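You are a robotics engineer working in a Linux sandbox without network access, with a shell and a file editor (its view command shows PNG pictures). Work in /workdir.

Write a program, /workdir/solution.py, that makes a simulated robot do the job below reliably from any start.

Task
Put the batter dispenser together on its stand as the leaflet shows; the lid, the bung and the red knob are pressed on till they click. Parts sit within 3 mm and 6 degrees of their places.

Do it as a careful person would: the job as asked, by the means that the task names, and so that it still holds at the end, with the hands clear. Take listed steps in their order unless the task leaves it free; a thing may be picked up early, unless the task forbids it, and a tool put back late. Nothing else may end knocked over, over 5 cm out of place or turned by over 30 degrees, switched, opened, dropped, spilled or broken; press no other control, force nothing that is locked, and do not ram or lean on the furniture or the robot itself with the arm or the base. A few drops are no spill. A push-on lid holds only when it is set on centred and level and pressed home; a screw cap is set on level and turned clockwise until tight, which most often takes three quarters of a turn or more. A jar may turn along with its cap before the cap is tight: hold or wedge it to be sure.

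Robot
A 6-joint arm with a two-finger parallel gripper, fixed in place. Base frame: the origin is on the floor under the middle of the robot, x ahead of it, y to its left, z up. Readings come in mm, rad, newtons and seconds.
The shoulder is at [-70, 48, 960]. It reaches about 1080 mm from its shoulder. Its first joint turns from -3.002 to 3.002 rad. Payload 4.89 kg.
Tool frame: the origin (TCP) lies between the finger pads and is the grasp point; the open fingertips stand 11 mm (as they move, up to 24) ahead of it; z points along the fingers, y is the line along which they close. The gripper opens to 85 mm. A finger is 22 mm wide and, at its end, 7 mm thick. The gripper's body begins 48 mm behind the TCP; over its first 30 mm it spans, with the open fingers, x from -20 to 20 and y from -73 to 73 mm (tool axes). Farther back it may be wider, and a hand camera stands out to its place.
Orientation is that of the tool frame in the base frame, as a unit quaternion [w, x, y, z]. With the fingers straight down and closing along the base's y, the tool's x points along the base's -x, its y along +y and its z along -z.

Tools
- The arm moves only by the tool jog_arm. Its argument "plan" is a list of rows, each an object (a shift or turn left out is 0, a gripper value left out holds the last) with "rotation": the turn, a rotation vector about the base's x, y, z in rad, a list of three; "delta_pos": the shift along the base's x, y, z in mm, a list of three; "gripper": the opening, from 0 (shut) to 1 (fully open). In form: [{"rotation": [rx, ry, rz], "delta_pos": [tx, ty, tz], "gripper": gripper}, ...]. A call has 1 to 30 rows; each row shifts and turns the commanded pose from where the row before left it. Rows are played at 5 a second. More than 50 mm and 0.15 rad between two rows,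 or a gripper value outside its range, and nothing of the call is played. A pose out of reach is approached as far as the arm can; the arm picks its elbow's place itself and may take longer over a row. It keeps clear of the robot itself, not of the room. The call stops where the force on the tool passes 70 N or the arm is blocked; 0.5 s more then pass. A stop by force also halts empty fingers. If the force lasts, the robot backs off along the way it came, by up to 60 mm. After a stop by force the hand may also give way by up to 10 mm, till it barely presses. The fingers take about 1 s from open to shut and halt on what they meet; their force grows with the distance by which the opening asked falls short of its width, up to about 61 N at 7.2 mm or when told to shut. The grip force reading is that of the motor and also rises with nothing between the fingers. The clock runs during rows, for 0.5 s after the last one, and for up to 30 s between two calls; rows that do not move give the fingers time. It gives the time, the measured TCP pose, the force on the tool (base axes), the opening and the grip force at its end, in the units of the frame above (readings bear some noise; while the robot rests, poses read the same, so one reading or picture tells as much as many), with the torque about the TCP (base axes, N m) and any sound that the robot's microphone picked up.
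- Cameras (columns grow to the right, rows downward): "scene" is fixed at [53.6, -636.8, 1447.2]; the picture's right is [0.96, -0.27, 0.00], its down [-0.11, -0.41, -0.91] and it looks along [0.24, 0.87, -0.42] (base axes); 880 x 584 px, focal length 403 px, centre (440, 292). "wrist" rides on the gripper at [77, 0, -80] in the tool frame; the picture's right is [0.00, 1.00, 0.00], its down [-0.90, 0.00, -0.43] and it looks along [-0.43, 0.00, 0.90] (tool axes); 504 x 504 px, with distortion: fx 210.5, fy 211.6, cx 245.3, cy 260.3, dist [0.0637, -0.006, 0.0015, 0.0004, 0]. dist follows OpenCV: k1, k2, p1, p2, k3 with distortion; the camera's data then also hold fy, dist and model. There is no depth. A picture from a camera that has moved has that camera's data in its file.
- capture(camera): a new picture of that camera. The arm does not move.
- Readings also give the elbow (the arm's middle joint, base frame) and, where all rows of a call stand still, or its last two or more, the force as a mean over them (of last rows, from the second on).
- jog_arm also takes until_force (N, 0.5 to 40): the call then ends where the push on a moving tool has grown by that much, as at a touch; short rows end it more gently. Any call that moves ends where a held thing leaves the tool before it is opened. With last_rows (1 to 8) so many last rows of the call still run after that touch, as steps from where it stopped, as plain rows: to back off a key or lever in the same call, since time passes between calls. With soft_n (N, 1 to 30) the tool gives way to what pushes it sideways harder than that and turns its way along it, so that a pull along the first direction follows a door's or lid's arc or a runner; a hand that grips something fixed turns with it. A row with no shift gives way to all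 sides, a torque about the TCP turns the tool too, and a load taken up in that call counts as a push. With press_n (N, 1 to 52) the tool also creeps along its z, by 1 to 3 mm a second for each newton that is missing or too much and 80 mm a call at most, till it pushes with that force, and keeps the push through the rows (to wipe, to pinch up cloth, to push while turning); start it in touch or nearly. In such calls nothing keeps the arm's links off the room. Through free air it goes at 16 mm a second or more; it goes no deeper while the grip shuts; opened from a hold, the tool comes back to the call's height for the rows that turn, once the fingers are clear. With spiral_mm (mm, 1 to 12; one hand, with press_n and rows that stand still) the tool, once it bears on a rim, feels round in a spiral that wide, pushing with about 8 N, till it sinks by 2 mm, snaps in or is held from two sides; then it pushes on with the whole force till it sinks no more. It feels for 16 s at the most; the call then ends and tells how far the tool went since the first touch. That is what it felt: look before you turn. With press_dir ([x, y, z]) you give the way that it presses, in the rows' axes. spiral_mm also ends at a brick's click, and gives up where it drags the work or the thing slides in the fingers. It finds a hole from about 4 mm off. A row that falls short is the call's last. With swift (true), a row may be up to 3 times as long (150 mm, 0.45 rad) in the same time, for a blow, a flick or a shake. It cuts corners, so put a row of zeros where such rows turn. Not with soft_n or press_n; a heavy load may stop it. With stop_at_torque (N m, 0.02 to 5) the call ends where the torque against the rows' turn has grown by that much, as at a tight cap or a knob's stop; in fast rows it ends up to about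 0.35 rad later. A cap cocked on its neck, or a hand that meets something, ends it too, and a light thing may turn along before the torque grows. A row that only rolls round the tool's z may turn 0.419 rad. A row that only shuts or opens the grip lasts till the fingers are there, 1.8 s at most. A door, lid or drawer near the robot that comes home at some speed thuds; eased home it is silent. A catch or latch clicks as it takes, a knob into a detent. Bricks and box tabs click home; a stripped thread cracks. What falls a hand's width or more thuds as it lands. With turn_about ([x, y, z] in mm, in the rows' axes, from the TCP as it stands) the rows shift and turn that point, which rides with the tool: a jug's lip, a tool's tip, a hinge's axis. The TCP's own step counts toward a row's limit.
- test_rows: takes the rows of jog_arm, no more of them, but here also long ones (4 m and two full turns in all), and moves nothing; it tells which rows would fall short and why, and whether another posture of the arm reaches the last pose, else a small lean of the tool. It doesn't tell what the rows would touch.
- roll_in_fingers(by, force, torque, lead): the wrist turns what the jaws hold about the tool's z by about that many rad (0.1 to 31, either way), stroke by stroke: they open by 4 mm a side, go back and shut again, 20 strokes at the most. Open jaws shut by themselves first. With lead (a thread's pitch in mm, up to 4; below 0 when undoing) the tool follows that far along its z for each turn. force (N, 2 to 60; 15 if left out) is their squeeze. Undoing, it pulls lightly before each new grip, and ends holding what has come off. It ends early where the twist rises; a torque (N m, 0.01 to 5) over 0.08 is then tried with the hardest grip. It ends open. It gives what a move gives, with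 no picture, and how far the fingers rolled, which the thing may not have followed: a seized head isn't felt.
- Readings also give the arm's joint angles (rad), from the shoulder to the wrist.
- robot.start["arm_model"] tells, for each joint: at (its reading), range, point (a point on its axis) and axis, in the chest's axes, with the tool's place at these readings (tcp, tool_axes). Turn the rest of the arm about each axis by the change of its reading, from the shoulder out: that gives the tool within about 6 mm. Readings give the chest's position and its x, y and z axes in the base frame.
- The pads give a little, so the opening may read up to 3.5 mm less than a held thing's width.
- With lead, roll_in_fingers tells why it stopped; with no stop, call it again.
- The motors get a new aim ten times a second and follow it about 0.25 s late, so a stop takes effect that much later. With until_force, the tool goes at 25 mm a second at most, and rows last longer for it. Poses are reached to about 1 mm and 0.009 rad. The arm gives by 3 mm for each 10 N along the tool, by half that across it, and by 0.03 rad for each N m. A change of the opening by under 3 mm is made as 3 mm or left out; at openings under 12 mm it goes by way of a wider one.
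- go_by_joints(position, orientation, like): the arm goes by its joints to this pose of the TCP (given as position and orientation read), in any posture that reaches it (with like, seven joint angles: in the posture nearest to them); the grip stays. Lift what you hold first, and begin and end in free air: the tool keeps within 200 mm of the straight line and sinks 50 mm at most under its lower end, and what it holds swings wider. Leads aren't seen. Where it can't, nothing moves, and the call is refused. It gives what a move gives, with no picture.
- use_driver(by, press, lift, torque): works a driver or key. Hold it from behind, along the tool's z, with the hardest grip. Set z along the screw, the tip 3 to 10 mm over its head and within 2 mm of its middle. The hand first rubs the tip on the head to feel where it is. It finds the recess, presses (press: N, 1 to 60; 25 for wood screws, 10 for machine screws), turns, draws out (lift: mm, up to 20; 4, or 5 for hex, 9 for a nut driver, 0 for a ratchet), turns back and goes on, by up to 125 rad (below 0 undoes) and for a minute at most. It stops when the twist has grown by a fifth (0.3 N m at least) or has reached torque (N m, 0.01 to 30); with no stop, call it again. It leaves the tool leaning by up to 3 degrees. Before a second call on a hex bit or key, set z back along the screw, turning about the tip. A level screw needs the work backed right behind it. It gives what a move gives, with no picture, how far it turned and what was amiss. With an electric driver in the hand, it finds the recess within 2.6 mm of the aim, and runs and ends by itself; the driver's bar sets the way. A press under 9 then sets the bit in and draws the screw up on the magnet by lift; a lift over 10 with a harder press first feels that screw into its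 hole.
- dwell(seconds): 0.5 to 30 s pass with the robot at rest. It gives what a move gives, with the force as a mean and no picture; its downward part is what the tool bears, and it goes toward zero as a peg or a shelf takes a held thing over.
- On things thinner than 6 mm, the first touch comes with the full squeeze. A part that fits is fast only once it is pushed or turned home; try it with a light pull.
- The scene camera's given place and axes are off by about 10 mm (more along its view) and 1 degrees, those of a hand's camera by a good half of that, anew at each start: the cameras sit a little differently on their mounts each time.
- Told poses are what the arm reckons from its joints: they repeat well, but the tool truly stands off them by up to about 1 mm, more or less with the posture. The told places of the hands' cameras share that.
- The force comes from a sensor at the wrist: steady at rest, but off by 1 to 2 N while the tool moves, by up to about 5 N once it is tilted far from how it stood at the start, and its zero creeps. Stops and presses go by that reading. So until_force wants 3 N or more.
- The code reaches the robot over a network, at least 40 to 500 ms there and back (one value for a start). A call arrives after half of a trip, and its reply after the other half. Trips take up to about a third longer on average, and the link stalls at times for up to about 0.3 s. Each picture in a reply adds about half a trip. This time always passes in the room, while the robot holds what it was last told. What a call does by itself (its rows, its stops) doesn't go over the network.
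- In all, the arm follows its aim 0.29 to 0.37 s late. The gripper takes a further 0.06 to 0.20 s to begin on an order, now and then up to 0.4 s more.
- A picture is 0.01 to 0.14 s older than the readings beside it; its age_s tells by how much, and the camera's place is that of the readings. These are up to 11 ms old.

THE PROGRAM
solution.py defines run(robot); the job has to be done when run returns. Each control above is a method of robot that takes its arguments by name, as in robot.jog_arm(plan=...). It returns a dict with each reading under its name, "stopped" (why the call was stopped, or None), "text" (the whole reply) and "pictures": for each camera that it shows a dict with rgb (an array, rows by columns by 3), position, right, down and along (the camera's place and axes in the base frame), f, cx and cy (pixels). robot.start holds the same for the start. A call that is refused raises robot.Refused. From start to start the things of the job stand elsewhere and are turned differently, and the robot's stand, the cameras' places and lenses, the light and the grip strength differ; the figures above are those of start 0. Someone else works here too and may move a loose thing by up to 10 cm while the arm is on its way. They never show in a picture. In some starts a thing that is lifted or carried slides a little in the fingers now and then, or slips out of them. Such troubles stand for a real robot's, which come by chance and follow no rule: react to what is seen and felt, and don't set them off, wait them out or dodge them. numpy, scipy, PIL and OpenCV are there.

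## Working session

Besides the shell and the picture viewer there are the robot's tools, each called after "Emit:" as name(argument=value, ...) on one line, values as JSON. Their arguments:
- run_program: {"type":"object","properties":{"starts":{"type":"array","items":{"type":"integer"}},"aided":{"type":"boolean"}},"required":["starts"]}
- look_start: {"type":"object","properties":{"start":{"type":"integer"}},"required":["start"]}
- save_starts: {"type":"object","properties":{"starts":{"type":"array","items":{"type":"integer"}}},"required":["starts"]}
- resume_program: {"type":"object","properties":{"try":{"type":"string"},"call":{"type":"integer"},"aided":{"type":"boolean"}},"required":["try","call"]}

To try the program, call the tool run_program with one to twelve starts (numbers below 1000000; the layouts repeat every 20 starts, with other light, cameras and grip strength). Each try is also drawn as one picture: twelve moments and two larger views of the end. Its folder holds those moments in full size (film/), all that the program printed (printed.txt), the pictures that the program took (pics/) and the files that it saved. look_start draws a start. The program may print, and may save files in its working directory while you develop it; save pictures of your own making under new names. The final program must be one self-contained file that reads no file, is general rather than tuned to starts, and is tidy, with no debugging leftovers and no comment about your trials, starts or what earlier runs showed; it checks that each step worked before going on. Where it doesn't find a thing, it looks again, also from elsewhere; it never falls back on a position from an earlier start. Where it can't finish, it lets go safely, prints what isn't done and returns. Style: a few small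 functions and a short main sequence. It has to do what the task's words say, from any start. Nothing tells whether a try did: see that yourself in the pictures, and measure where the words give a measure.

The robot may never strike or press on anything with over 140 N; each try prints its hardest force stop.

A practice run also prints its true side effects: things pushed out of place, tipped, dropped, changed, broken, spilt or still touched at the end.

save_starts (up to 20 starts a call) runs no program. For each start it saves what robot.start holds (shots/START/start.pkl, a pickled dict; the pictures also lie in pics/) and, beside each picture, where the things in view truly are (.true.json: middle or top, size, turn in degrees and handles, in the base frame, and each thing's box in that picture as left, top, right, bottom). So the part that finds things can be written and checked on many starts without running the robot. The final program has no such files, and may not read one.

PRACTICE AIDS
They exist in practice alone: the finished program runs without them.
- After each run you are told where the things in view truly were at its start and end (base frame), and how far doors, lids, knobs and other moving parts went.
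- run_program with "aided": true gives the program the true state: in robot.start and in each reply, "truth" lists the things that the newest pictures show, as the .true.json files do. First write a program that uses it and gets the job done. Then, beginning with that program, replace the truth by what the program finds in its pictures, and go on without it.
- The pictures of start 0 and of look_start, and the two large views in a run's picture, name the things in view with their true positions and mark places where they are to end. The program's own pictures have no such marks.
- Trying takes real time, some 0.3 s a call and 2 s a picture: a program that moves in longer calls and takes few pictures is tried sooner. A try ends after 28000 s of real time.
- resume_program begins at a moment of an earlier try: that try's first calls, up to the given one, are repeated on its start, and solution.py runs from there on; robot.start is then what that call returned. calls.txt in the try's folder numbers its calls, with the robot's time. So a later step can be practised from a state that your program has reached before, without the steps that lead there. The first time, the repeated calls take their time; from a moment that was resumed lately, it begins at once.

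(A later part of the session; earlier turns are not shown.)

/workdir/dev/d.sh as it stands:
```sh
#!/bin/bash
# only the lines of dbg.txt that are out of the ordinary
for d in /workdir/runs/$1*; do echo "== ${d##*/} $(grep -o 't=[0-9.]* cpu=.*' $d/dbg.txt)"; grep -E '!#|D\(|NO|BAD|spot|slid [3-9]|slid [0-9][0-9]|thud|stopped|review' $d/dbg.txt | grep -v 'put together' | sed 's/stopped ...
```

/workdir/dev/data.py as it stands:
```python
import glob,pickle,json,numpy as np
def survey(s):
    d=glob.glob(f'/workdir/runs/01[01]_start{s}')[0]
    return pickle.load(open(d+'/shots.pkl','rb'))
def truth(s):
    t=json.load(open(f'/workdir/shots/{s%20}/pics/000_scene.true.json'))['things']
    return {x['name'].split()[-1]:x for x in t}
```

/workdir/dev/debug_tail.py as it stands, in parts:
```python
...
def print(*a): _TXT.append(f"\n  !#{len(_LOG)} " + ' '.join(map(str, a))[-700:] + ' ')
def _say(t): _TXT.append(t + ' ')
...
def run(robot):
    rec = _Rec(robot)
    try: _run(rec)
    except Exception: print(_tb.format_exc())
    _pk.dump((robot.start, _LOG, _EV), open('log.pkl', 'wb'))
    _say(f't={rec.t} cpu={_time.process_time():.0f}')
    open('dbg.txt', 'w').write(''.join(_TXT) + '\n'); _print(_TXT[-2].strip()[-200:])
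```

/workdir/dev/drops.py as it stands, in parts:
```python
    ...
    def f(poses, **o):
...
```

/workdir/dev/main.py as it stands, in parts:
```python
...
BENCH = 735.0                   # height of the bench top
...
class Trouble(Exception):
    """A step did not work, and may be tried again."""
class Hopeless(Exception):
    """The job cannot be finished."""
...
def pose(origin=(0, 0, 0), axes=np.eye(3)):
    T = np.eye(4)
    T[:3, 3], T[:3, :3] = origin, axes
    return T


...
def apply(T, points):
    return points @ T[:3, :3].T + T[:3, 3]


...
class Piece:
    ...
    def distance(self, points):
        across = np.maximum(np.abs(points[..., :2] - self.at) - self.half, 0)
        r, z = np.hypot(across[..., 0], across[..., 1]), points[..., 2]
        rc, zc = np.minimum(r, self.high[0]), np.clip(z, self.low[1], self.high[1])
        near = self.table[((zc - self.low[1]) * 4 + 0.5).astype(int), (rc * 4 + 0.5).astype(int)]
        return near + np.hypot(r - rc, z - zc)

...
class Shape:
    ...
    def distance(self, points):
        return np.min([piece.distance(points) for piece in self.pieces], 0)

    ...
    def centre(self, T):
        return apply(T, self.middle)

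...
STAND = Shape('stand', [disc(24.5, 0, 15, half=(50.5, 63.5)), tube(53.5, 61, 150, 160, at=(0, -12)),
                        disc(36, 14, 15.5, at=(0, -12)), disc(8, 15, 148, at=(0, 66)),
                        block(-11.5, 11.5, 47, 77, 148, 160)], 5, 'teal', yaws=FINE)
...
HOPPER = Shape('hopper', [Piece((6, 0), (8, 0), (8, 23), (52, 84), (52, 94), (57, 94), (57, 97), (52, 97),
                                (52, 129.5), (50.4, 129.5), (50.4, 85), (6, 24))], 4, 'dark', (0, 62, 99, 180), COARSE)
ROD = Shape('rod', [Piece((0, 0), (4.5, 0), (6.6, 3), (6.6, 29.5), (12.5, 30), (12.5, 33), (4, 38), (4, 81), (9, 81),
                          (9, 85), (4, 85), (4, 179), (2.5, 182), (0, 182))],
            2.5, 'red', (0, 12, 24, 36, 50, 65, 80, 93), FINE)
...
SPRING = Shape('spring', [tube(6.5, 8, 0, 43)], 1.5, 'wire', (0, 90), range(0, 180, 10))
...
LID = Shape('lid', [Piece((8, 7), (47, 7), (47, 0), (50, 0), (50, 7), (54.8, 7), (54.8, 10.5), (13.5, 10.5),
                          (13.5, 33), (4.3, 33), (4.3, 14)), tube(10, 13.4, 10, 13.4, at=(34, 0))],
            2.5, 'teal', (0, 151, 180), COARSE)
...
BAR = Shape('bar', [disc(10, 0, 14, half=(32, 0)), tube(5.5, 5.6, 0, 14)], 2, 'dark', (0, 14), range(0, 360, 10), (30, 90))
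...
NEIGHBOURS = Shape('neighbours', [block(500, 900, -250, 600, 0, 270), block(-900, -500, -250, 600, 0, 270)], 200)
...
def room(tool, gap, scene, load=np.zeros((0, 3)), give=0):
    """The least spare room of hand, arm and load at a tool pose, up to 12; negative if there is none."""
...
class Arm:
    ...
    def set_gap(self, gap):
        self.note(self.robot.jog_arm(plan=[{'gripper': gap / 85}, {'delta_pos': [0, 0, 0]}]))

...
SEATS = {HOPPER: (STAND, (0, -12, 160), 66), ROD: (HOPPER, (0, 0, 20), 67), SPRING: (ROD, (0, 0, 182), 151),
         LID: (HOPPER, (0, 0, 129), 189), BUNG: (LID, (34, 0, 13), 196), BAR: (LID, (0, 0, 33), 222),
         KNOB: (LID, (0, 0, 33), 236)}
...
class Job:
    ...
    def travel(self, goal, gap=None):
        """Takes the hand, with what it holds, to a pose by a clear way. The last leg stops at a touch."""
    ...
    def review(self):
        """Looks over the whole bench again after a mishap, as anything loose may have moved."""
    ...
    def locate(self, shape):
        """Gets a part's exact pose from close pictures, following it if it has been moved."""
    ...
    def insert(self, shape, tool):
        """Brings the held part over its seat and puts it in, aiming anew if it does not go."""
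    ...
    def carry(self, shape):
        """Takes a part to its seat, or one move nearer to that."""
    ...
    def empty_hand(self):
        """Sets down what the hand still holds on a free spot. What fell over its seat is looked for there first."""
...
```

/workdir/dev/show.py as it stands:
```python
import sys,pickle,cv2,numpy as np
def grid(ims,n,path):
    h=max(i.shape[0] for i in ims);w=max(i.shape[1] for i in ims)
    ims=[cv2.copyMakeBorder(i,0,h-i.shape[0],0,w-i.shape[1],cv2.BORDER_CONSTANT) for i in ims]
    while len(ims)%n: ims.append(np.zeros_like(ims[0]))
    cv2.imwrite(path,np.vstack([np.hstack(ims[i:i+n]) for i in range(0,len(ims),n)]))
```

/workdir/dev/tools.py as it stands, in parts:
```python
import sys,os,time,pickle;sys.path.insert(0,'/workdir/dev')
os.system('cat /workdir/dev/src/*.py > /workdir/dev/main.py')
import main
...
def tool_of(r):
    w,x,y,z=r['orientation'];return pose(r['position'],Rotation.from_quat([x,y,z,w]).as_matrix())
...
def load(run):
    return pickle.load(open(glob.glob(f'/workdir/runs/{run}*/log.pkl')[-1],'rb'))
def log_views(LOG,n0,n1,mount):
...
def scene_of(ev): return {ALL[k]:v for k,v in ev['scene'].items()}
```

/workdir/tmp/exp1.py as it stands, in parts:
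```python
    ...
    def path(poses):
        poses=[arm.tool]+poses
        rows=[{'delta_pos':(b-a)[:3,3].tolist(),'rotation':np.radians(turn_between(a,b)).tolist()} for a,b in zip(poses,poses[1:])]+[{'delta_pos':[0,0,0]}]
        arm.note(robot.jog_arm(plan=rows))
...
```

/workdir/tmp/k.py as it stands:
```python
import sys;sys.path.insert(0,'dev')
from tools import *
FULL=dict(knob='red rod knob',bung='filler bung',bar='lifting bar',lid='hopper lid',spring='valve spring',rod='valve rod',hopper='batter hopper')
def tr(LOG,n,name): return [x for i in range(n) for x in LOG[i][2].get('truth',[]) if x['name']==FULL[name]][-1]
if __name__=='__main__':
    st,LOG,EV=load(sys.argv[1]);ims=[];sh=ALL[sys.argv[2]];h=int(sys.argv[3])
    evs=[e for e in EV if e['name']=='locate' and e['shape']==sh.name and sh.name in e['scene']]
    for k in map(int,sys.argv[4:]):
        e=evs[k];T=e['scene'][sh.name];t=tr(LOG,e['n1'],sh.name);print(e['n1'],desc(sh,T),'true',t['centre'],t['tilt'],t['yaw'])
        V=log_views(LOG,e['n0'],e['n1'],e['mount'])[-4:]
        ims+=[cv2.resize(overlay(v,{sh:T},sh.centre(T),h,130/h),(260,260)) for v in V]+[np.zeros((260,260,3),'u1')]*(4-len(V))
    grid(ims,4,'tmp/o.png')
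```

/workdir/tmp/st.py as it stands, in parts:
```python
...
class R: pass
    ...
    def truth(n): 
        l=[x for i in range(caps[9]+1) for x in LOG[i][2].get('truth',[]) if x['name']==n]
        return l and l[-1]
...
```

```bash
cd /workdir && grep -h -B1 -E "not where it was|has moved" runs/021_start69/dbg.txt runs/022_start85/dbg.txt | cut -c1-420
```

```text
  !#366 the knob slipped out review loc(t179/0 e264.1 m59) P(179 L41 w28+14) 
  !#393 the knob is not where it was review loc(t97/0 e288.1 m64) P(97 L30 w28+14) h69(slid 0.6 e290.1) D(15 L52) h76(slid 0.4 e347.0) loc(t1/0 e343.2 m66) P(1 L1 w28+14) h78(slid 1.0 e346.9) h79 <snap> low(-0.1) insp(ok t1/0 e0.7 m82 [-0.5  0.7  0.3]) 
--
bar#197: loc(t0/0 e0.8 m80) P(0 L0 w20+14) 
  !#216 the bar is not where it was review loc(t0/0 e0.9 m70) P(0 L8 w20+14) h57 h50 low(0.3) insp(ok t0/0 e1.0 m81 [-0.1  0.2  0.1] y-0) 
```

Emit:
run_program(starts=[140,142,144,145,146,147,148,149,150,153,154,157], aided=true)

```text
start 140: the program ran to its end; ended at 887 s after 360 calls; force stops 0; side effects: none; picture: runs/027_start140/film.png
truly, at the start (base frame, mm): dispenser stand middle [633.0, 533.0, 815.0], turned -40.0 degrees; batter hopper middle [269.0, 617.0, 800.0], turned 134.0 degrees; valve rod middle [414.0, 556.0, 834.0], turned -46.0 degrees; valve spring middle [626.0, 321.0, 764.0], turned 150.0 degrees; lifting bar middle [377.0, 539.0, 750.0], turned -48.0 degrees; hopper lid middle [853.0, 331.0, 759.0], turned -180.0 degrees; filler bung middle [736.0, 489.0, 747.0], turned -132.0 degrees; red rod knob middle [709.0, 404.0, 756.0], turned -162.0 degrees; grey prep board middle [759.0, 343.0, 749.0], turned -51.0 degrees
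truly, at the end (base frame, mm): dispenser stand middle [633.0, 533.0, 815.0], turned -40.0 degrees; batter hopper middle [625.0, 523.0, 866.0], turned -38.0 degrees; lifting bar middle [625.0, 523.0, 964.0], turned 140.0 degrees; hopper lid middle [625.0, 523.0, 941.0], turned -39.0 degrees; filler bung middle [651.0, 501.0, 943.0], turned -161.0 degrees; red rod knob middle [625.0, 523.0, 985.0], turned -128.0 degrees; leaflet middle [822.0, 721.0, 868.0], turned -32.0 degrees; grey prep board middle [434.0, 644.0, 789.0], turned -46.0 degrees; grey prep board middle [759.0, 343.0, 749.0], turned -51.0 degrees
!#360 The dispenser is put together.

start 142: the program ran to its end; ended at 1244 s after 458 calls; force stops 0; side effects: none; picture: runs/027_start142/film.png
truly, at the start (base frame, mm): dispenser stand middle [447.0, 551.0, 815.0], turned -45.0 degrees; batter hopper middle [245.0, 710.0, 814.0], turned -30.0 degrees; valve rod middle [230.0, 574.0, 834.0], turned -30.0 degrees; valve spring middle [534.0, 185.0, 743.0], turned 152.0 degrees; lifting bar middle [148.0, 592.0, 750.0], turned 27.0 degrees; hopper lid middle [647.0, 380.0, 759.0], turned 116.0 degrees; filler bung middle [497.0, 387.0, 755.0], turned -89.0 degrees; red rod knob middle [522.0, 500.0, 749.0], turned 133.0 degrees; grey prep board middle [224.0, 664.0, 789.0], turned -30.0 degrees
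truly, at the end (base frame, mm): dispenser stand middle [447.0, 551.0, 815.0], turned -45.0 degrees; batter hopper middle [438.0, 544.0, 866.0], turned 92.0 degrees; lifting bar middle [438.0, 544.0, 964.0], turned -45.0 degrees; hopper lid middle [438.0, 544.0, 941.0], turned -46.0 degrees; filler bung middle [462.0, 519.0, 943.0], turned -105.0 degrees; red rod knob middle [439.0, 544.0, 985.0], turned -59.0 degrees; leaflet middle [686.0, 726.0, 868.0], turned -35.0 degrees; grey prep board middle [225.0, 665.0, 789.0], turned -30.0 degrees; grey prep board middle [573.0, 358.0, 749.0], turned -46.0 degrees
!#458 The dispenser is put together.

start 144: the program ran to its end; ended at 937 s after 355 calls; force stops 0; side effects: none; picture: runs/027_start144/film.png
truly, at the start (base frame, mm): dispenser stand middle [573.0, 500.0, 815.0], turned -40.0 degrees; batter hopper middle [439.0, 659.0, 814.0], turned -44.0 degrees; valve rod middle [392.0, 530.0, 834.0], turned -44.0 degrees; valve spring middle [682.0, 436.0, 743.0], turned 45.0 degrees; lifting bar middle [516.0, 607.0, 750.0], turned -124.0 degrees; hopper lid middle [713.0, 282.0, 759.0], turned 148.0 degrees; filler bung middle [597.0, 235.0, 755.0], turned 112.0 degrees; red rod knob middle [683.0, 156.0, 756.0], turned 14.0 degrees; grey prep board middle [408.0, 619.0, 789.0], turned -44.0 degrees
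truly, at the end (base frame, mm): dispenser stand middle [573.0, 500.0, 815.0], turned -40.0 degrees; batter hopper middle [566.0, 492.0, 866.0], turned -135.0 degrees; lifting bar middle [566.0, 492.0, 964.0], turned 140.0 degrees; hopper lid middle [566.0, 492.0, 941.0], turned -40.0 degrees; filler bung middle [592.0, 470.0, 943.0], turned -108.0 degrees; red rod knob middle [566.0, 492.0, 985.0], turned -161.0 degrees; leaflet middle [773.0, 619.0, 868.0], turned -44.0 degrees; grey prep board middle [408.0, 618.0, 789.0], turned -42.0 degrees; grey prep board middle [714.0, 290.0, 749.0], turned -45.0 degrees
!#355 The dispenser is put together.

start 145: the program ran to its end; ended at 1069 s after 383 calls; force stops 0; side effects: none; picture: runs/027_start145/film.png
truly, at the start (base frame, mm): dispenser stand middle [568.0, 490.0, 815.0], turned -53.0 degrees; batter hopper middle [409.0, 639.0, 814.0], turned -42.0 degrees; valve rod middle [365.0, 509.0, 834.0], turned -42.0 degrees; valve spring middle [707.0, 364.0, 764.0], turned -167.0 degrees; lifting bar middle [294.0, 568.0, 750.0], turned 28.0 degrees; hopper lid middle [831.0, 257.0, 758.0], turned -163.0 degrees; filler bung middle [636.0, 211.0, 755.0], turned -143.0 degrees; red rod knob middle [577.0, 383.0, 750.0], turned 109.0 degrees
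truly, at the end (base frame, mm): dispenser stand middle [568.0, 490.0, 815.0], turned -53.0 degrees; batter hopper middle [559.0, 483.0, 866.0], turned -2.0 degrees; lifting bar middle [559.0, 484.0, 964.0], turned -53.0 degrees; hopper lid middle [559.0, 483.0, 941.0], turned -54.0 degrees; filler bung middle [579.0, 456.0, 943.0], turned -16.0 degrees; red rod knob middle [559.0, 484.0, 985.0], turned 149.0 degrees; leaflet middle [758.0, 655.0, 868.0], turned -40.0 degrees; grey prep board middle [380.0, 599.0, 789.0], turned -43.0 degrees; grey prep board middle [723.0, 299.0, 749.0], turned -38.0 degrees
!#383 The dispenser is put together.

start 146: the program ran to its end; ended at 808 s after 328 calls; force stops 0; side effects: none; picture: runs/027_start146/film.png
truly, at the start (base frame, mm): dispenser stand middle [542.0, 515.0, 815.0], turned 140.0 degrees; batter hopper middle [392.0, 668.0, 814.0], turned -48.0 degrees; valve rod middle [335.0, 544.0, 834.0], turned -48.0 degrees; valve spring middle [598.0, 383.0, 764.0], turned 32.0 degrees; lifting bar middle [254.0, 587.0, 750.0], turned 93.0 degrees; hopper lid middle [680.0, 330.0, 759.0], turned 143.0 degrees; filler bung middle [593.0, 175.0, 747.0], turned -20.0 degrees; red rod knob middle [568.0, 258.0, 756.0], turned 67.0 degrees; grey prep board middle [358.0, 631.0, 789.0], turned -48.0 degrees
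truly, at the end (base frame, mm): dispenser stand middle [542.0, 515.0, 815.0], turned 140.0 degrees; batter hopper middle [550.0, 524.0, 866.0], turned 97.0 degrees; lifting bar middle [550.0, 524.0, 964.0], turned 140.0 degrees; hopper lid middle [550.0, 524.0, 941.0], turned 140.0 degrees; filler bung middle [524.0, 546.0, 943.0], turned 173.0 degrees; red rod knob middle [550.0, 523.0, 985.0], turned -106.0 degrees; leaflet middle [760.0, 752.0, 868.0], turned -41.0 degrees; grey prep board middle [359.0, 632.0, 789.0], turned -48.0 degrees; grey prep board middle [679.0, 325.0, 749.0], turned -45.0 degrees
!#328 The dispenser is put together.

start 147: the program ran to its end; ended at 1110 s after 446 calls; force stops 0; side effects: dispenser knob on the floor; picture: runs/027_start147/film.png
truly, at the start (base frame, mm): dispenser stand middle [591.0, 522.0, 815.0], turned -47.0 degrees; batter hopper middle [440.0, 704.0, 814.0], turned -51.0 degrees; valve rod middle [378.0, 582.0, 834.0], turned -51.0 degrees; valve spring middle [679.0, 223.0, 764.0], turned -121.0 degrees; lifting bar middle [247.0, 670.0, 750.0], turned -58.0 degrees; hopper lid middle [754.0, 425.0, 759.0], turned -90.0 degrees; filler bung middle [585.0, 351.0, 755.0], turned 99.0 degrees; red rod knob middle [853.0, 251.0, 749.0], turned -109.0 degrees; grey prep board middle [714.0, 361.0, 749.0], turned -45.0 degrees
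truly, at the end (base frame, mm): dispenser stand middle [591.0, 522.0, 815.0], turned -47.0 degrees; batter hopper middle [583.0, 514.0, 866.0], turned -151.0 degrees; valve rod middle [583.0, 514.0, 893.0], turned -108.0 degrees; lifting bar middle [582.0, 514.0, 964.0], turned -47.0 degrees; hopper lid middle [583.0, 514.0, 941.0], turned -46.0 degrees; filler bung middle [607.0, 489.0, 943.0], turned 82.0 degrees; red rod knob middle [686.0, 152.0, 14.0], turned 179.0 degrees; grey prep board middle [404.0, 668.0, 789.0], turned -51.0 degrees; leaflet middle [754.0, 795.0, 868.0], turned -58.0 degrees
!#446 Not in place: knob

start 148: the program ran to its end; ended at 811 s after 305 calls; force stops 0; side effects: none; picture: runs/027_start148/film.png
truly, at the start (base frame, mm): dispenser stand middle [475.0, 577.0, 815.0], turned -52.0 degrees; batter hopper middle [322.0, 753.0, 814.0], turned -45.0 degrees; valve rod middle [272.0, 626.0, 834.0], turned -45.0 degrees; valve spring middle [579.0, 345.0, 764.0], turned -92.0 degrees; lifting bar middle [347.0, 618.0, 746.0], turned -135.0 degrees; hopper lid middle [725.0, 384.0, 759.0], turned -167.0 degrees; filler bung middle [611.0, 274.0, 755.0], turned 143.0 degrees; red rod knob middle [549.0, 299.0, 756.0], turned -172.0 degrees; grey prep board middle [290.0, 714.0, 789.0], turned -45.0 degrees
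truly, at the end (base frame, mm): dispenser stand middle [475.0, 577.0, 815.0], turned -52.0 degrees; batter hopper middle [466.0, 571.0, 866.0], turned -95.0 degrees; lifting bar middle [466.0, 571.0, 964.0], turned -52.0 degrees; hopper lid middle [466.0, 571.0, 941.0], turned -52.0 degrees; filler bung middle [487.0, 544.0, 943.0], turned 31.0 degrees; red rod knob middle [467.0, 571.0, 985.0], turned -60.0 degrees; grey prep board middle [624.0, 407.0, 749.0], turned -50.0 degrees; grey prep board middle [290.0, 714.0, 789.0], turned -45.0 degrees; leaflet middle [701.0, 814.0, 868.0], turned -47.0 degrees
!#305 The dispenser is put together.

start 149: the program ran to its end; ended at 1022 s after 375 calls; force stops 0; side effects: none; picture: runs/027_start149/film.png
truly, at the start (base frame, mm): dispenser stand middle [525.0, 527.0, 815.0], turned -46.0 degrees; batter hopper middle [392.0, 684.0, 814.0], turned -43.0 degrees; valve rod middle [347.0, 555.0, 834.0], turned -43.0 degrees; valve spring middle [705.0, 271.0, 764.0], turned 13.0 degrees; lifting bar middle [226.0, 612.0, 750.0], turned -1.0 degrees; hopper lid middle [657.0, 429.0, 759.0], turned -39.0 degrees; filler bung middle [645.0, 184.0, 755.0], turned 80.0 degrees; red rod knob middle [773.0, 230.0, 749.0], turned 177.0 degrees; grey prep board middle [670.0, 326.0, 749.0], turned -38.0 degrees
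truly, at the end (base frame, mm): dispenser stand middle [525.0, 527.0, 815.0], turned -46.0 degrees; batter hopper middle [516.0, 518.0, 866.0], turned -104.0 degrees; lifting bar middle [516.0, 519.0, 964.0], turned -46.0 degrees; hopper lid middle [516.0, 518.0, 941.0], turned -47.0 degrees; filler bung middle [540.0, 494.0, 943.0], turned -145.0 degrees; red rod knob middle [517.0, 519.0, 985.0], turned 129.0 degrees; leaflet middle [721.0, 715.0, 868.0], turned -52.0 degrees; grey prep board middle [361.0, 643.0, 789.0], turned -42.0 degrees; grey prep board middle [670.0, 326.0, 749.0], turned -38.0 degrees
!#375 The dispenser is put together.

start 150: the program ran to its end; ended at 757 s after 245 calls; force stops 0; side effects: none; picture: runs/027_start150/film.png
truly, at the start (base frame, mm): dispenser stand middle [429.0, 625.0, 815.0], turned -41.0 degrees; batter hopper middle [151.0, 748.0, 808.0], turned 168.0 degrees; valve rod middle [261.0, 679.0, 834.0], turned -43.0 degrees; valve spring middle [625.0, 561.0, 764.0], turned -60.0 degrees; lifting bar middle [264.0, 897.0, 750.0], turned -139.0 degrees; hopper lid middle [669.0, 373.0, 758.0], turned 104.0 degrees; filler bung middle [515.0, 380.0, 755.0], turned 171.0 degrees; red rod knob middle [513.0, 578.0, 749.0], turned 92.0 degrees; grey prep board middle [573.0, 431.0, 749.0], turned -45.0 degrees
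truly, at the end (base frame, mm): dispenser stand middle [429.0, 625.0, 815.0], turned -41.0 degrees; batter hopper middle [422.0, 617.0, 866.0], turned 64.0 degrees; valve rod middle [422.0, 617.0, 894.0], turned 96.0 degrees; valve spring middle [496.0, 705.0, 743.0], turned 48.0 degrees; lifting bar middle [264.0, 897.0, 750.0], turned -139.0 degrees; hopper lid middle [669.0, 373.0, 758.0], turned 104.0 degrees; filler bung middle [515.0, 380.0, 755.0], turned 171.0 degrees; red rod knob middle [513.0, 578.0, 749.0], turned 92.0 degrees; leaflet middle [644.0, 783.0, 868.0], turned -41.0 degrees; grey prep board middle [275.0, 768.0, 789.0], turned -43.0 degrees; grey prep board middle [573.0, 431.0, 749.0], turned -45.0 degrees
!#245 Not in place: spring, lid, bung, bar, knob

start 153: the program ran to its end; ended at 793 s after 310 calls; force stops 0; side effects: none; picture: runs/027_start153/film.png
truly, at the start (base frame, mm): dispenser stand middle [499.0, 621.0, 815.0], turned -46.0 degrees; batter hopper middle [348.0, 782.0, 814.0], turned -41.0 degrees; valve rod middle [307.0, 652.0, 834.0], turned -41.0 degrees; valve spring middle [538.0, 465.0, 764.0], turned -54.0 degrees; lifting bar middle [249.0, 683.0, 750.0], turned 14.0 degrees; hopper lid middle [725.0, 442.0, 759.0], turned -51.0 degrees; filler bung middle [579.0, 386.0, 755.0], turned -49.0 degrees; red rod knob middle [714.0, 277.0, 749.0], turned -178.0 degrees
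truly, at the end (base frame, mm): dispenser stand middle [499.0, 621.0, 815.0], turned -46.0 degrees; batter hopper middle [490.0, 614.0, 866.0], turned -77.0 degrees; lifting bar middle [491.0, 615.0, 964.0], turned 134.0 degrees; hopper lid middle [490.0, 614.0, 941.0], turned -47.0 degrees; filler bung middle [514.0, 590.0, 943.0], turned 10.0 degrees; red rod knob middle [491.0, 615.0, 985.0], turned -44.0 degrees; leaflet middle [658.0, 827.0, 868.0], turned -41.0 degrees; grey prep board middle [318.0, 741.0, 789.0], turned -41.0 degrees; grey prep board middle [641.0, 441.0, 749.0], turned -43.0 degrees
!#310 The dispenser is put together.

start 154: the program ran to its end; ended at 745 s after 288 calls; force stops 0; side effects: none; picture: runs/027_start154/film.png
truly, at the start (base frame, mm): dispenser stand middle [528.0, 435.0, 815.0], turned -51.0 degrees; batter hopper middle [392.0, 612.0, 814.0], turned -45.0 degrees; valve rod middle [343.0, 484.0, 834.0], turned -45.0 degrees; valve spring middle [678.0, 167.0, 764.0], turned -106.0 degrees; lifting bar middle [414.0, 489.0, 750.0], turned 60.0 degrees; hopper lid middle [798.0, 246.0, 759.0], turned -97.0 degrees; filler bung middle [559.0, 246.0, 755.0], turned 111.0 degrees; red rod knob middle [559.0, 288.0, 748.0], turned 155.0 degrees; grey prep board middle [706.0, 247.0, 749.0], turned -48.0 degrees
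truly, at the end (base frame, mm): dispenser stand middle [528.0, 435.0, 815.0], turned -51.0 degrees; batter hopper middle [520.0, 428.0, 866.0], turned -169.0 degrees; lifting bar middle [520.0, 428.0, 964.0], turned 130.0 degrees; hopper lid middle [520.0, 428.0, 941.0], turned -50.0 degrees; filler bung middle [542.0, 402.0, 943.0], turned -120.0 degrees; red rod knob middle [520.0, 428.0, 985.0], turned -180.0 degrees; leaflet middle [707.0, 661.0, 868.0], turned -37.0 degrees; grey prep board middle [361.0, 573.0, 789.0], turned -45.0 degrees; grey prep board middle [706.0, 247.0, 749.0], turned -48.0 degrees
!#288 The dispenser is put together.

start 157: the program ran to its end; ended at 1005 s after 382 calls; force stops 0; side effects: none; picture: runs/027_start157/film.png
truly, at the start (base frame, mm): dispenser stand middle [405.0, 569.0, 815.0], turned -41.0 degrees; batter hopper middle [274.0, 754.0, 814.0], turned -46.0 degrees; valve rod middle [222.0, 628.0, 834.0], turned -46.0 degrees; valve spring middle [394.0, 380.0, 764.0], turned -45.0 degrees; lifting bar middle [101.0, 680.0, 750.0], turned -18.0 degrees; hopper lid middle [535.0, 473.0, 759.0], turned 50.0 degrees; filler bung middle [650.0, 320.0, 747.0], turned 41.0 degrees; red rod knob middle [373.0, 305.0, 749.0], turned 111.0 degrees; grey prep board middle [242.0, 715.0, 789.0], turned -46.0 degrees
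truly, at the end (base frame, mm): dispenser stand middle [405.0, 569.0, 815.0], turned -41.0 degrees; batter hopper middle [398.0, 561.0, 866.0], turned -103.0 degrees; lifting bar middle [398.0, 561.0, 964.0], turned -40.0 degrees; hopper lid middle [398.0, 561.0, 941.0], turned -41.0 degrees; filler bung middle [423.0, 538.0, 943.0], turned -164.0 degrees; red rod knob middle [398.0, 561.0, 985.0], turned -151.0 degrees; grey prep board middle [242.0, 716.0, 789.0], turned -46.0 degrees; grey prep board middle [537.0, 396.0, 749.0], turned -45.0 degrees; leaflet middle [613.0, 822.0, 868.0], turned -30.0 degrees
!#382 The dispenser is put together.
```

```bash
cd /workdir; dev/d.sh 027 520 | grep -v '^spot(stand'
```

```text
== 027_start140 t=886.6 cpu=111 
bung#165: loc(t110/111 e1.8 m77) P(110 L8 w27+14) D(110 L8) loc(t111/111 e1.3 m67) P(111 L30 w27+14) D(54 L27) loc(t53/53 e1.1 m71) P(53 L24 w16+14) D(0 L29) loc(t0/0 e1.5 m74) P(0 L0 w16+14) <snap> low(-3.2) ok 
== 027_start142 t=1243.8 cpu=128 
hopper#21: loc(t0/0 e0.9 m66) P(0 L0 w3+14) <#38 LEFT> 
  !#38 the hopper slipped out review loc(t0/0 e0.7 m67 @[-255,-31,78]) P(0 L0 w3+14) h68 h68 low(-1.1) ok 
spring#119: loc(t90/90 e1.2 m77) P(90 L45 w16+14) D(0 L45) loc(t0/0 e0.6 m82) P(0 L0 w16+14) low(-0.4) ok 
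lid#179: loc(t0/0 e1.4 m68) P(0 L0 w27+14) <#197 LEFT> 
  !#197 the lid slipped out review loc(t0/0 e1.3 m66 @[263,22,25]) P(0 L0 w27+14) h63(slid 0.8 e1.6) <#229 LEFT> 
  !#229 the arm stopped on its way (LEFT) review loc(t0/0 e1.3 m67 @[226,13,24]) P(0 L0 w27+14) h65 h60(slid 0.9 e1.5) <snap> low(0.8) ok 
knob#364: loc(t137/137 e0.7 m70) P(137 L26 w28+14) D(99 L63) loc(t100/99 e0.7 m71) P(100 L41 w28+14) D(15 L44) loc(t0/0 e1.0 m72) P(0 L0 w28+14) <snap> low(-5.6) ok 
== 027_start144 t=936.9 cpu=132 
rod#56: loc(t0/0 e0.8 m80) P(0 L16 w8+14) h71(slid 1.7 e1.8) h72(slid 3.0 e0.8) low(1.2) ok 
spring#90: loc(t90/90 e0.5 m76) P(90 L45 w16+14) D(0 L45) loc(t0/180 e0.7 m81) P(0 L0 w16+14) low(0.5) ok 
bar#243: loc(t1/0 e0.4 m82) P(0 L24 w30+14) h38(slid 1.3 e5.7) D(1 L24) h39(slid 1.3 e6.1) loc(t0/0 e0.7 m85) P(0 L0 w20+14) h61 h54(slid 0.4 e1.5) low(0.7) ok 
== 027_start145 t=1068.7 cpu=123 
knob#267: loc(t66/114 e1.2 m62) P(66 L30 w28+14) D(0 L36) loc(t180/180 e0.6 m72) P(180 L41 w28+14) D(99 L40) loc(t99/99 e0.5 m63) P(99 L43 w28+14) D(15 L44) loc(t0/0 e0.8 m75) P(0 L0 w28+14) <snap> low(0.2) ok 
== 027_start146 t=807.5 cpu=102 
bung#168: loc(t110/111 e0.2 m74) P(110 L30 w27+14) D(54 L26) loc(t52/53 e1.1 m66) P(52 L24 w16+14) D(0 L28) loc(t0/0 e0.3 m74) P(0 L0 w16+14) <snap> low(-1.2) ok 
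== 027_start147 t=1110.4 cpu=123 
  !#139 the lid is not where it was review loc(t0/0 e1.0 m69 @[210,-26,24]) P(0 L0 w27+14) <#171 LEFT> 
  !#171 the lid slipped out review loc(t0/0 e0.8 m69 @[210,-20,24]) P(0 L0 w27+14) h66 h60 <snap> low(0.3) ok 
knob#308: loc(t71/78 e1.1 m69) P(71 L36 w28+14) D(1 L35) loc(t0/0 e0.8 m78) P(0 L0 w28+14) <thud> <#354 LEFT> 
  !#354 the arm stopped on its way (LEFT) review <thud> spot(knob m0) spot(knob m0) spot(knob m0) spot(knob m0) 
  !#446 the knob was not found 
  !#446 Not in place: knob t=1110.4 cpu=123 
== 027_start148 t=811.3 cpu=124 
bar#199: loc(t30/29 e0.5 m64) P(12 L20 w24+14) h50 D(1 L15) h49 loc(t0/0 e0.3 m81) P(0 L0 w20+14) h54 h60 low(0.1) ok 
== 027_start149 t=1021.4 cpu=126 
bar#213: loc(t0/0 e1.3 m74) P(0 L0 w20+14) h55(slid 0.7 e2.2) <#235 LEFT> 
  !#235 the arm stopped on its way (LEFT) review loc(t0/0 e0.9 m82 @[-253,-149,15]) P(0 L0 w20+14) h74(slid 0.8 e1.7) h55(slid 1.7 e1.7) low(0.8) ok 
knob#285: loc(t138/138 e1.6 m63) P(138 L0 w28+14) D(78 L60) loc(t79/78 e1.0 m68) P(79 L41 w28+14) D(0 L38) loc(t0/0 e1.6 m73) P(0 L0 w28+14) <snap> low(-0.7) ok 
== 027_start150 t=757.0 cpu=141 
spring#89: loc(t0/0 e1.4 m69) P(0 L8 w16+14) <thud, thud> <#109 LEFT> 
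  !#109 the arm stopped on its way (LEFT) review loc(t90/90 e0.7 m59 @[-2,104,8]) 
  !#137 no way to take the spring review loc(t90/90 e0.9 m58 @[-3,104,8]) 
  !#164 no way to take the spring review spot(spring m32) loc(t90/90 e0.9 m63 @[-2,104,8]) 
  !#189 no way to take the spring review loc(t90/90 e1.3 m57 @[-3,104,8]) 
  !#217 no way to take the spring review loc(t90/90 e0.5 m57 @[-2,104,8]) 
  !#244 no way to take the spring 
  !#245 the spring could not be put in 
  !#245 Not in place: spring, lid, bung, bar, knob t=757.0 cpu=141 
== 027_start153 t=792.5 cpu=108 
knob#245: loc(t106/99 e0.5 m59) P(106 L45 w28+14) D(15 L46) loc(t0/0 e0.8 m71) P(0 L0 w28+14) <snap> low(0.2) ok 
== 027_start154 t=745.3 cpu=98 
== 027_start157 t=1004.5 cpu=105 
bung#172: loc(t111/111 e0.7 m66) P(111 L0 w27+14) D(54 L57) loc(t52/53 e1.4 m62) P(52 L24 w16+14) D(0 L28) loc(t0/0 e1.3 m69) P(0 L0 w16+14) <snap> low(-0.8) ok 
knob#293: loc(t180/180 e0.7 m75) P(180 L41 w28+14) D(99 L40) loc(t100/99 e1.0 m68) P(100 L41 w28+14) D(15 L44) loc(t0/0 e1.5 m77) P(0 L0 w28+14) <snap> low(0.1) ok 
```

```bash
cd /workdir && cat > tmp/a.py <<'E'
import sys;sys.path.insert(0,'dev');sys.path.insert(0,'tmp')
from tools import *
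from k import tr
for run,part,n0,n1 in (('027_start147','knob',350,360),('027_start150','spring',105,112),('027_start149','bar',232,238),('027_start142','lid',226,232)):
    st,LOG,EV=load(run);S=scene_of(EV[-1])[STAND];print(run)
    for i in range(n0,n1):
        n,k,o=LOG[i]
        if 'position' in o:
            d=np.sum([r.get('delta_pos',[0,0,0]) for r in k.get('plan',[{}])],0);t=tr(LOG,i+1,part)
            print(' ',i,len(k.get('plan',[])),'d',d.round(),'at',(inv(S)@tool_of(o))[:3,3].round(),'t',o['time'],'gap',o['finger_gap'],(o.get('stopped') or '')[:18],o.get('heard') or '','| part',apply(inv(S),np.array(t['centre'])).round())
E
python tmp/a.py
```

```text
027_start147
  350 2 d [0 0 0] at [ 266. -120.   38.] t 888.5 gap 28.5   | part [ 266. -120.   21.]
  351 6 d [-0.  0. 45.] at [ 265. -120.   83.] t 890.4 gap 28.5   | part [ 265. -120.   65.]
  352 9 d [-35.  93.   0.] at [174. -83.  83.] t 893.1 gap 28.5   | part [174. -82.  65.]
  353 9 d [  0.   0. 262.] at [173. -84. 344.] t 896.1 gap 0.0 stopped in row 9:  thud | part [  71. -221.   21.]
  354 22 d [-429.  302.  -20.] at [-340. -190.  325.] t 901.3 gap 0.0  thud | part [ 335. -181. -722.]
  355 2 d [0 0 0] at [-340. -190.  325.] t 903.7 gap 85.1   | part [ 335. -181. -722.]
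  357 12 d [138. -30.  -1.] at [-224. -109.  324.] t 907.2 gap 85.1   | part [ 335. -181. -722.]
  359 17 d [  62. -182.  -10.] at [ -49. -189.  315.] t 911.7 gap 85.1   | part [ 335. -181. -722.]
027_start150
  105 2 d [0 0 0] at [189.  78.  65.] t 319.7 gap 15.7   | part [189.  81.  30.]
  106 6 d [-0.  0. 44.] at [190.  79. 108.] t 321.9 gap 15.7   | part [191.  81.  73.]
  107 3 d [-45.  12.   0.] at [148.  58. 108.] t 323.5 gap 15.7   | part [147.  61.  73.]
  108 8 d [  0.   0. 237.] at [148.  57. 345.] t 325.9 gap 0.0 stopped in row 8:  thud, thud | part [ 13. 143.  24.]
  109 12 d [-264.   92.  -20.] at [-112.  -48.  325.] t 329.4 gap 0.0   | part [ -2. 105.   8.]
  110 2 d [0 0 0] at [-111.  -48.  325.] t 331.9 gap 85.1   | part [ -2. 105.   8.]
027_start149
  232 6 d [-1.  0. 44.] at [-267. -158.   79.] t 652.2 gap 20.1   | part [-266. -158.   58.]
  234 15 d [140. -44.   0.] at [-231. -138.   79.] t 654.8 gap 0.0 stopped in row 4:   | part [-253. -150.   14.]
  235 9 d [ 50.  64. 245.] at [-243.  -58.  324.] t 657.6 gap 0.0   | part [-253. -150.   14.]
  236 2 d [0 0 0] at [-243.  -58.  324.] t 660.1 gap 85.2   | part [-253. -150.   14.]
027_start142
  226 6 d [-0.  1. 46.] at [263.  22.  90.] t 655.3 gap 28.1   | part [261.  22.  69.]
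  228 11 d [-83.  65.   0.] at [204.  14.  90.] t 658.5 gap 0.0 stopped in row 6:   | part [225.  13.  23.]
  229 6 d [  0.   0. 175.] at [204.  13. 264.] t 660.8 gap 0.0   | part [225.  13.  23.]
  230 14 d [-380.  224.   60.] at [-224. -100.  324.] t 664.5 gap 0.0   | part [225.  13.  23.]
  231 2 d [0 0 0] at [-223. -100.  324.] t 667.1 gap 84.8   | part [225.  13.  23.]
```

View /workdir/runs/027_start150/film.png

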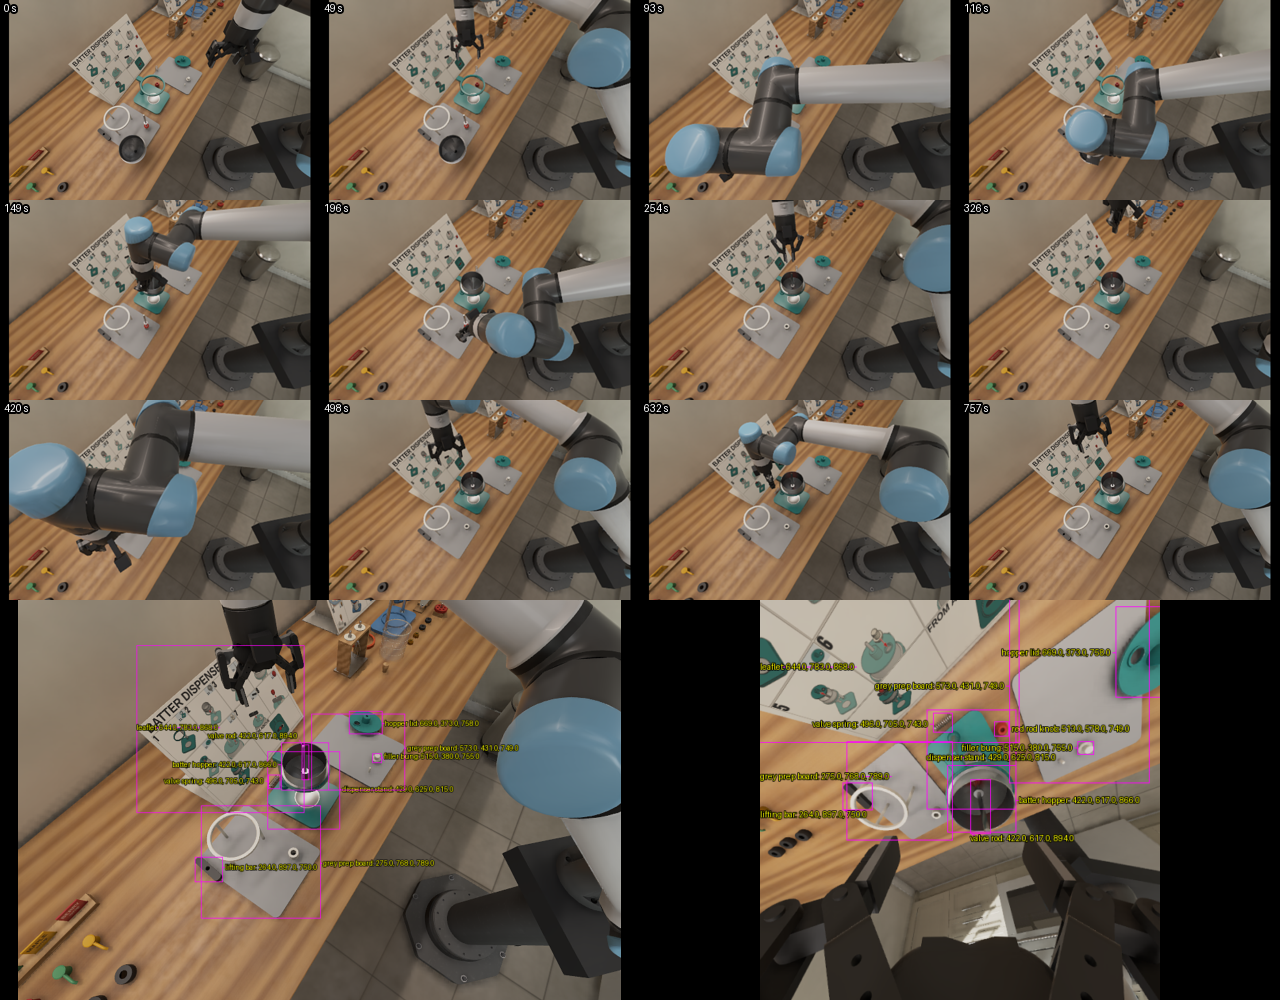

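```bash
cd /workdir && cat > dev/drops2.py <<'E'

# ---- practice: where do parts end up that fall from carrying height, and can they be got back?
_OUT = []
class _Dropped(Exception): pass
def _truth(job, sh): return job.arm.robot.truth.get(sh.name)
def _ins(self, shape, tool):
    if shape in (HOPPER, ROD): return _insert(self, shape, tool)
    arm, B = self.arm, self.bounds[NEIGHBOURS]; rng = self.rng; sc = {**self.scene, **self.bounds}
    if _OUT and _OUT[-1].get('result') is None: _OUT[-1]['result'] = 'ok'
    if self.left == 0:
        self.empty_hand(); raise _Dropped
    for _ in range(200):
        p = apply(B, np.array([rng.uniform(115, 290) * (-1 if shape is BAR else 1), rng.uniform(-110, 80), rng.uniform(150, 300)]))
        goal = pose(p - shape.centre(tool @ self.held)) @ tool
        below = np.c_[np.tile(p[:2], (30, 1)), np.linspace(BENCH + 28, p[2], 30)]
        if room(goal, arm.gap, sc, apply(self.held, shape.skin[::3])) > 8 and distance(below, self.scene, 60).min() > norm(shape.half[:2]) + 5: break
    self.travel(goal); self.left -= 1
    if arm.gap < 1: raise Trouble('slipped')
    arm.set_gap(min(85, arm.gap + 25)); arm.robot.dwell(seconds=4); self.part = None
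    _OUT.append(dict(shape=shape.name, at=apply(inv(B), p), n=len(_LOG), B=B, scene={s.name: T for s, T in self.scene.items()}, bounds={s.name: T for s, T in self.bounds.items()}, result=None, moves=0))
    raise Trouble('dropped')
_insert, Job.insert = Job.insert, _ins
_assemble = Job.assemble
def _a(self, shape):
    if shape in (HOPPER, ROD): return _assemble(self, shape)
    self.rng = np.random.default_rng(int(self.arm.tool[0, 3] * 1000) % 99999); self.left = _DROP['n']; upset = False; fails = 0
    _say(f'\n{shape.name}:')
    for _ in range(40):
        mine = _OUT and _OUT[-1]['shape'] == shape.name and _OUT[-1]['result'] is None
        try:
            self.empty_hand()
            if upset: self.review()
            upset = False
            if mine and 'true' not in _OUT[-1]: _OUT[-1]['true'] = _truth(self, shape)
            if mine and _OUT[-1]['true'] and _OUT[-1]['true']['centre'][2] < 600: raise Hopeless('floor')
            self.locate(shape)
            if mine: _OUT[-1].setdefault('T', self.scene[shape]); _OUT[-1]['moves'] += 1; _OUT[-1].setdefault('after', {s.name: T for s, T in self.scene.items()})
            self.carry(shape)
        except _Dropped: break
        except (Trouble, Hopeless) as t:
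            print(t); upset = True; fails = 0 if str(t) == 'dropped' else fails + 1
            if isinstance(t, Hopeless) or 'no way' in str(t) or fails > 3:
                if mine: _OUT[-1]['result'] = str(t)
                break
    self.empty_hand(); self.done.append(shape)
    if shape not in self.scene: self.scene[shape] = pose([2000, 2000, 0])
    _pk.dump(_OUT, open('drops.pkl', 'wb'))
Job.assemble = _a
Job.seems_in = lambda self, shape, f=Job.seems_in: shape in (HOPPER, ROD) and f(self, shape)
Job.seat = lambda self, shape, f=Job.seat: f(self, shape) if shape in (HOPPER, ROD, SPRING, LID) else pose(Z * (SEATS[shape][2] - SEATS[LID][2])) @ f(self, LID)
E
cat > dev/build.sh <<'E'
#!/bin/bash
cd /workdir; cat dev/src/*.py > dev/main.py
if [ "$1" = clean ]; then cp dev/main.py solution.py; else cat dev/main.py dev/debug_tail.py > solution.py; fi
if [ "$1" = drop ]; then echo "_DROP = dict($2)" >> solution.py; cat dev/drops.py >> solution.py; fi
if [ "$1" = drop2 ]; then echo "_DROP = dict($2)" >> solution.py; cat dev/drops2.py >> solution.py; fi
python -c "import solution" && wc -l solution.py
E
python - <<'E'
# keep logs small in the bulk drop runs: pictures as JPEG
p='/workdir/dev/debug_tail.py';s=open(p).read()
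s=s.replace("    _pk.dump((robot.start, _LOG, _EV), open('log.pkl', 'wb'))","""    for _, _, o in _LOG:
        o['pictures'] = {k: dict(v, rgb=cv2.imencode('.jpg', v['rgb'], [1, 97, cv2.IMWRITE_JPEG_SAMPLING_FACTOR, cv2.IMWRITE_JPEG_SAMPLING_FACTOR_444])[1]) for k, v in (o.get('pictures') or {}).items() if k == 'wrist'}
    _pk.dump((robot.start, _LOG, _EV), open('log.pkl', 'wb'))""")
open(p,'w').write(s)
p='/workdir/dev/tools.py';s=open(p).read()
s=s.replace("""    return pickle.load(open(glob.glob(f'/workdir/runs/{run}*/log.pkl')[-1],'rb'))""","""    r=pickle.load(open(glob.glob(f'/workdir/runs/{run}*/log.pkl')[-1],'rb'))
    for _,_,o in r[1]:
        for v in (o.get('pictures') or {}).values():
            if v['rgb'].ndim<3: v['rgb']=cv2.imdecode(v['rgb'],1)
    return r""")
s=s.replace("os.system('cat /workdir/dev/src/*.py > /workdir/dev/main.py')","os.system(f'cat /workdir/dev/src/*.py > /workdir/dev/m{os.getpid()}.tmp; mv /workdir/dev/m{os.getpid()}.tmp /workdir/dev/main.py')")
open(p,'w').write(s)
E
dev/build.sh drop2 "n=4"
```

```text
1373 solution.py
```

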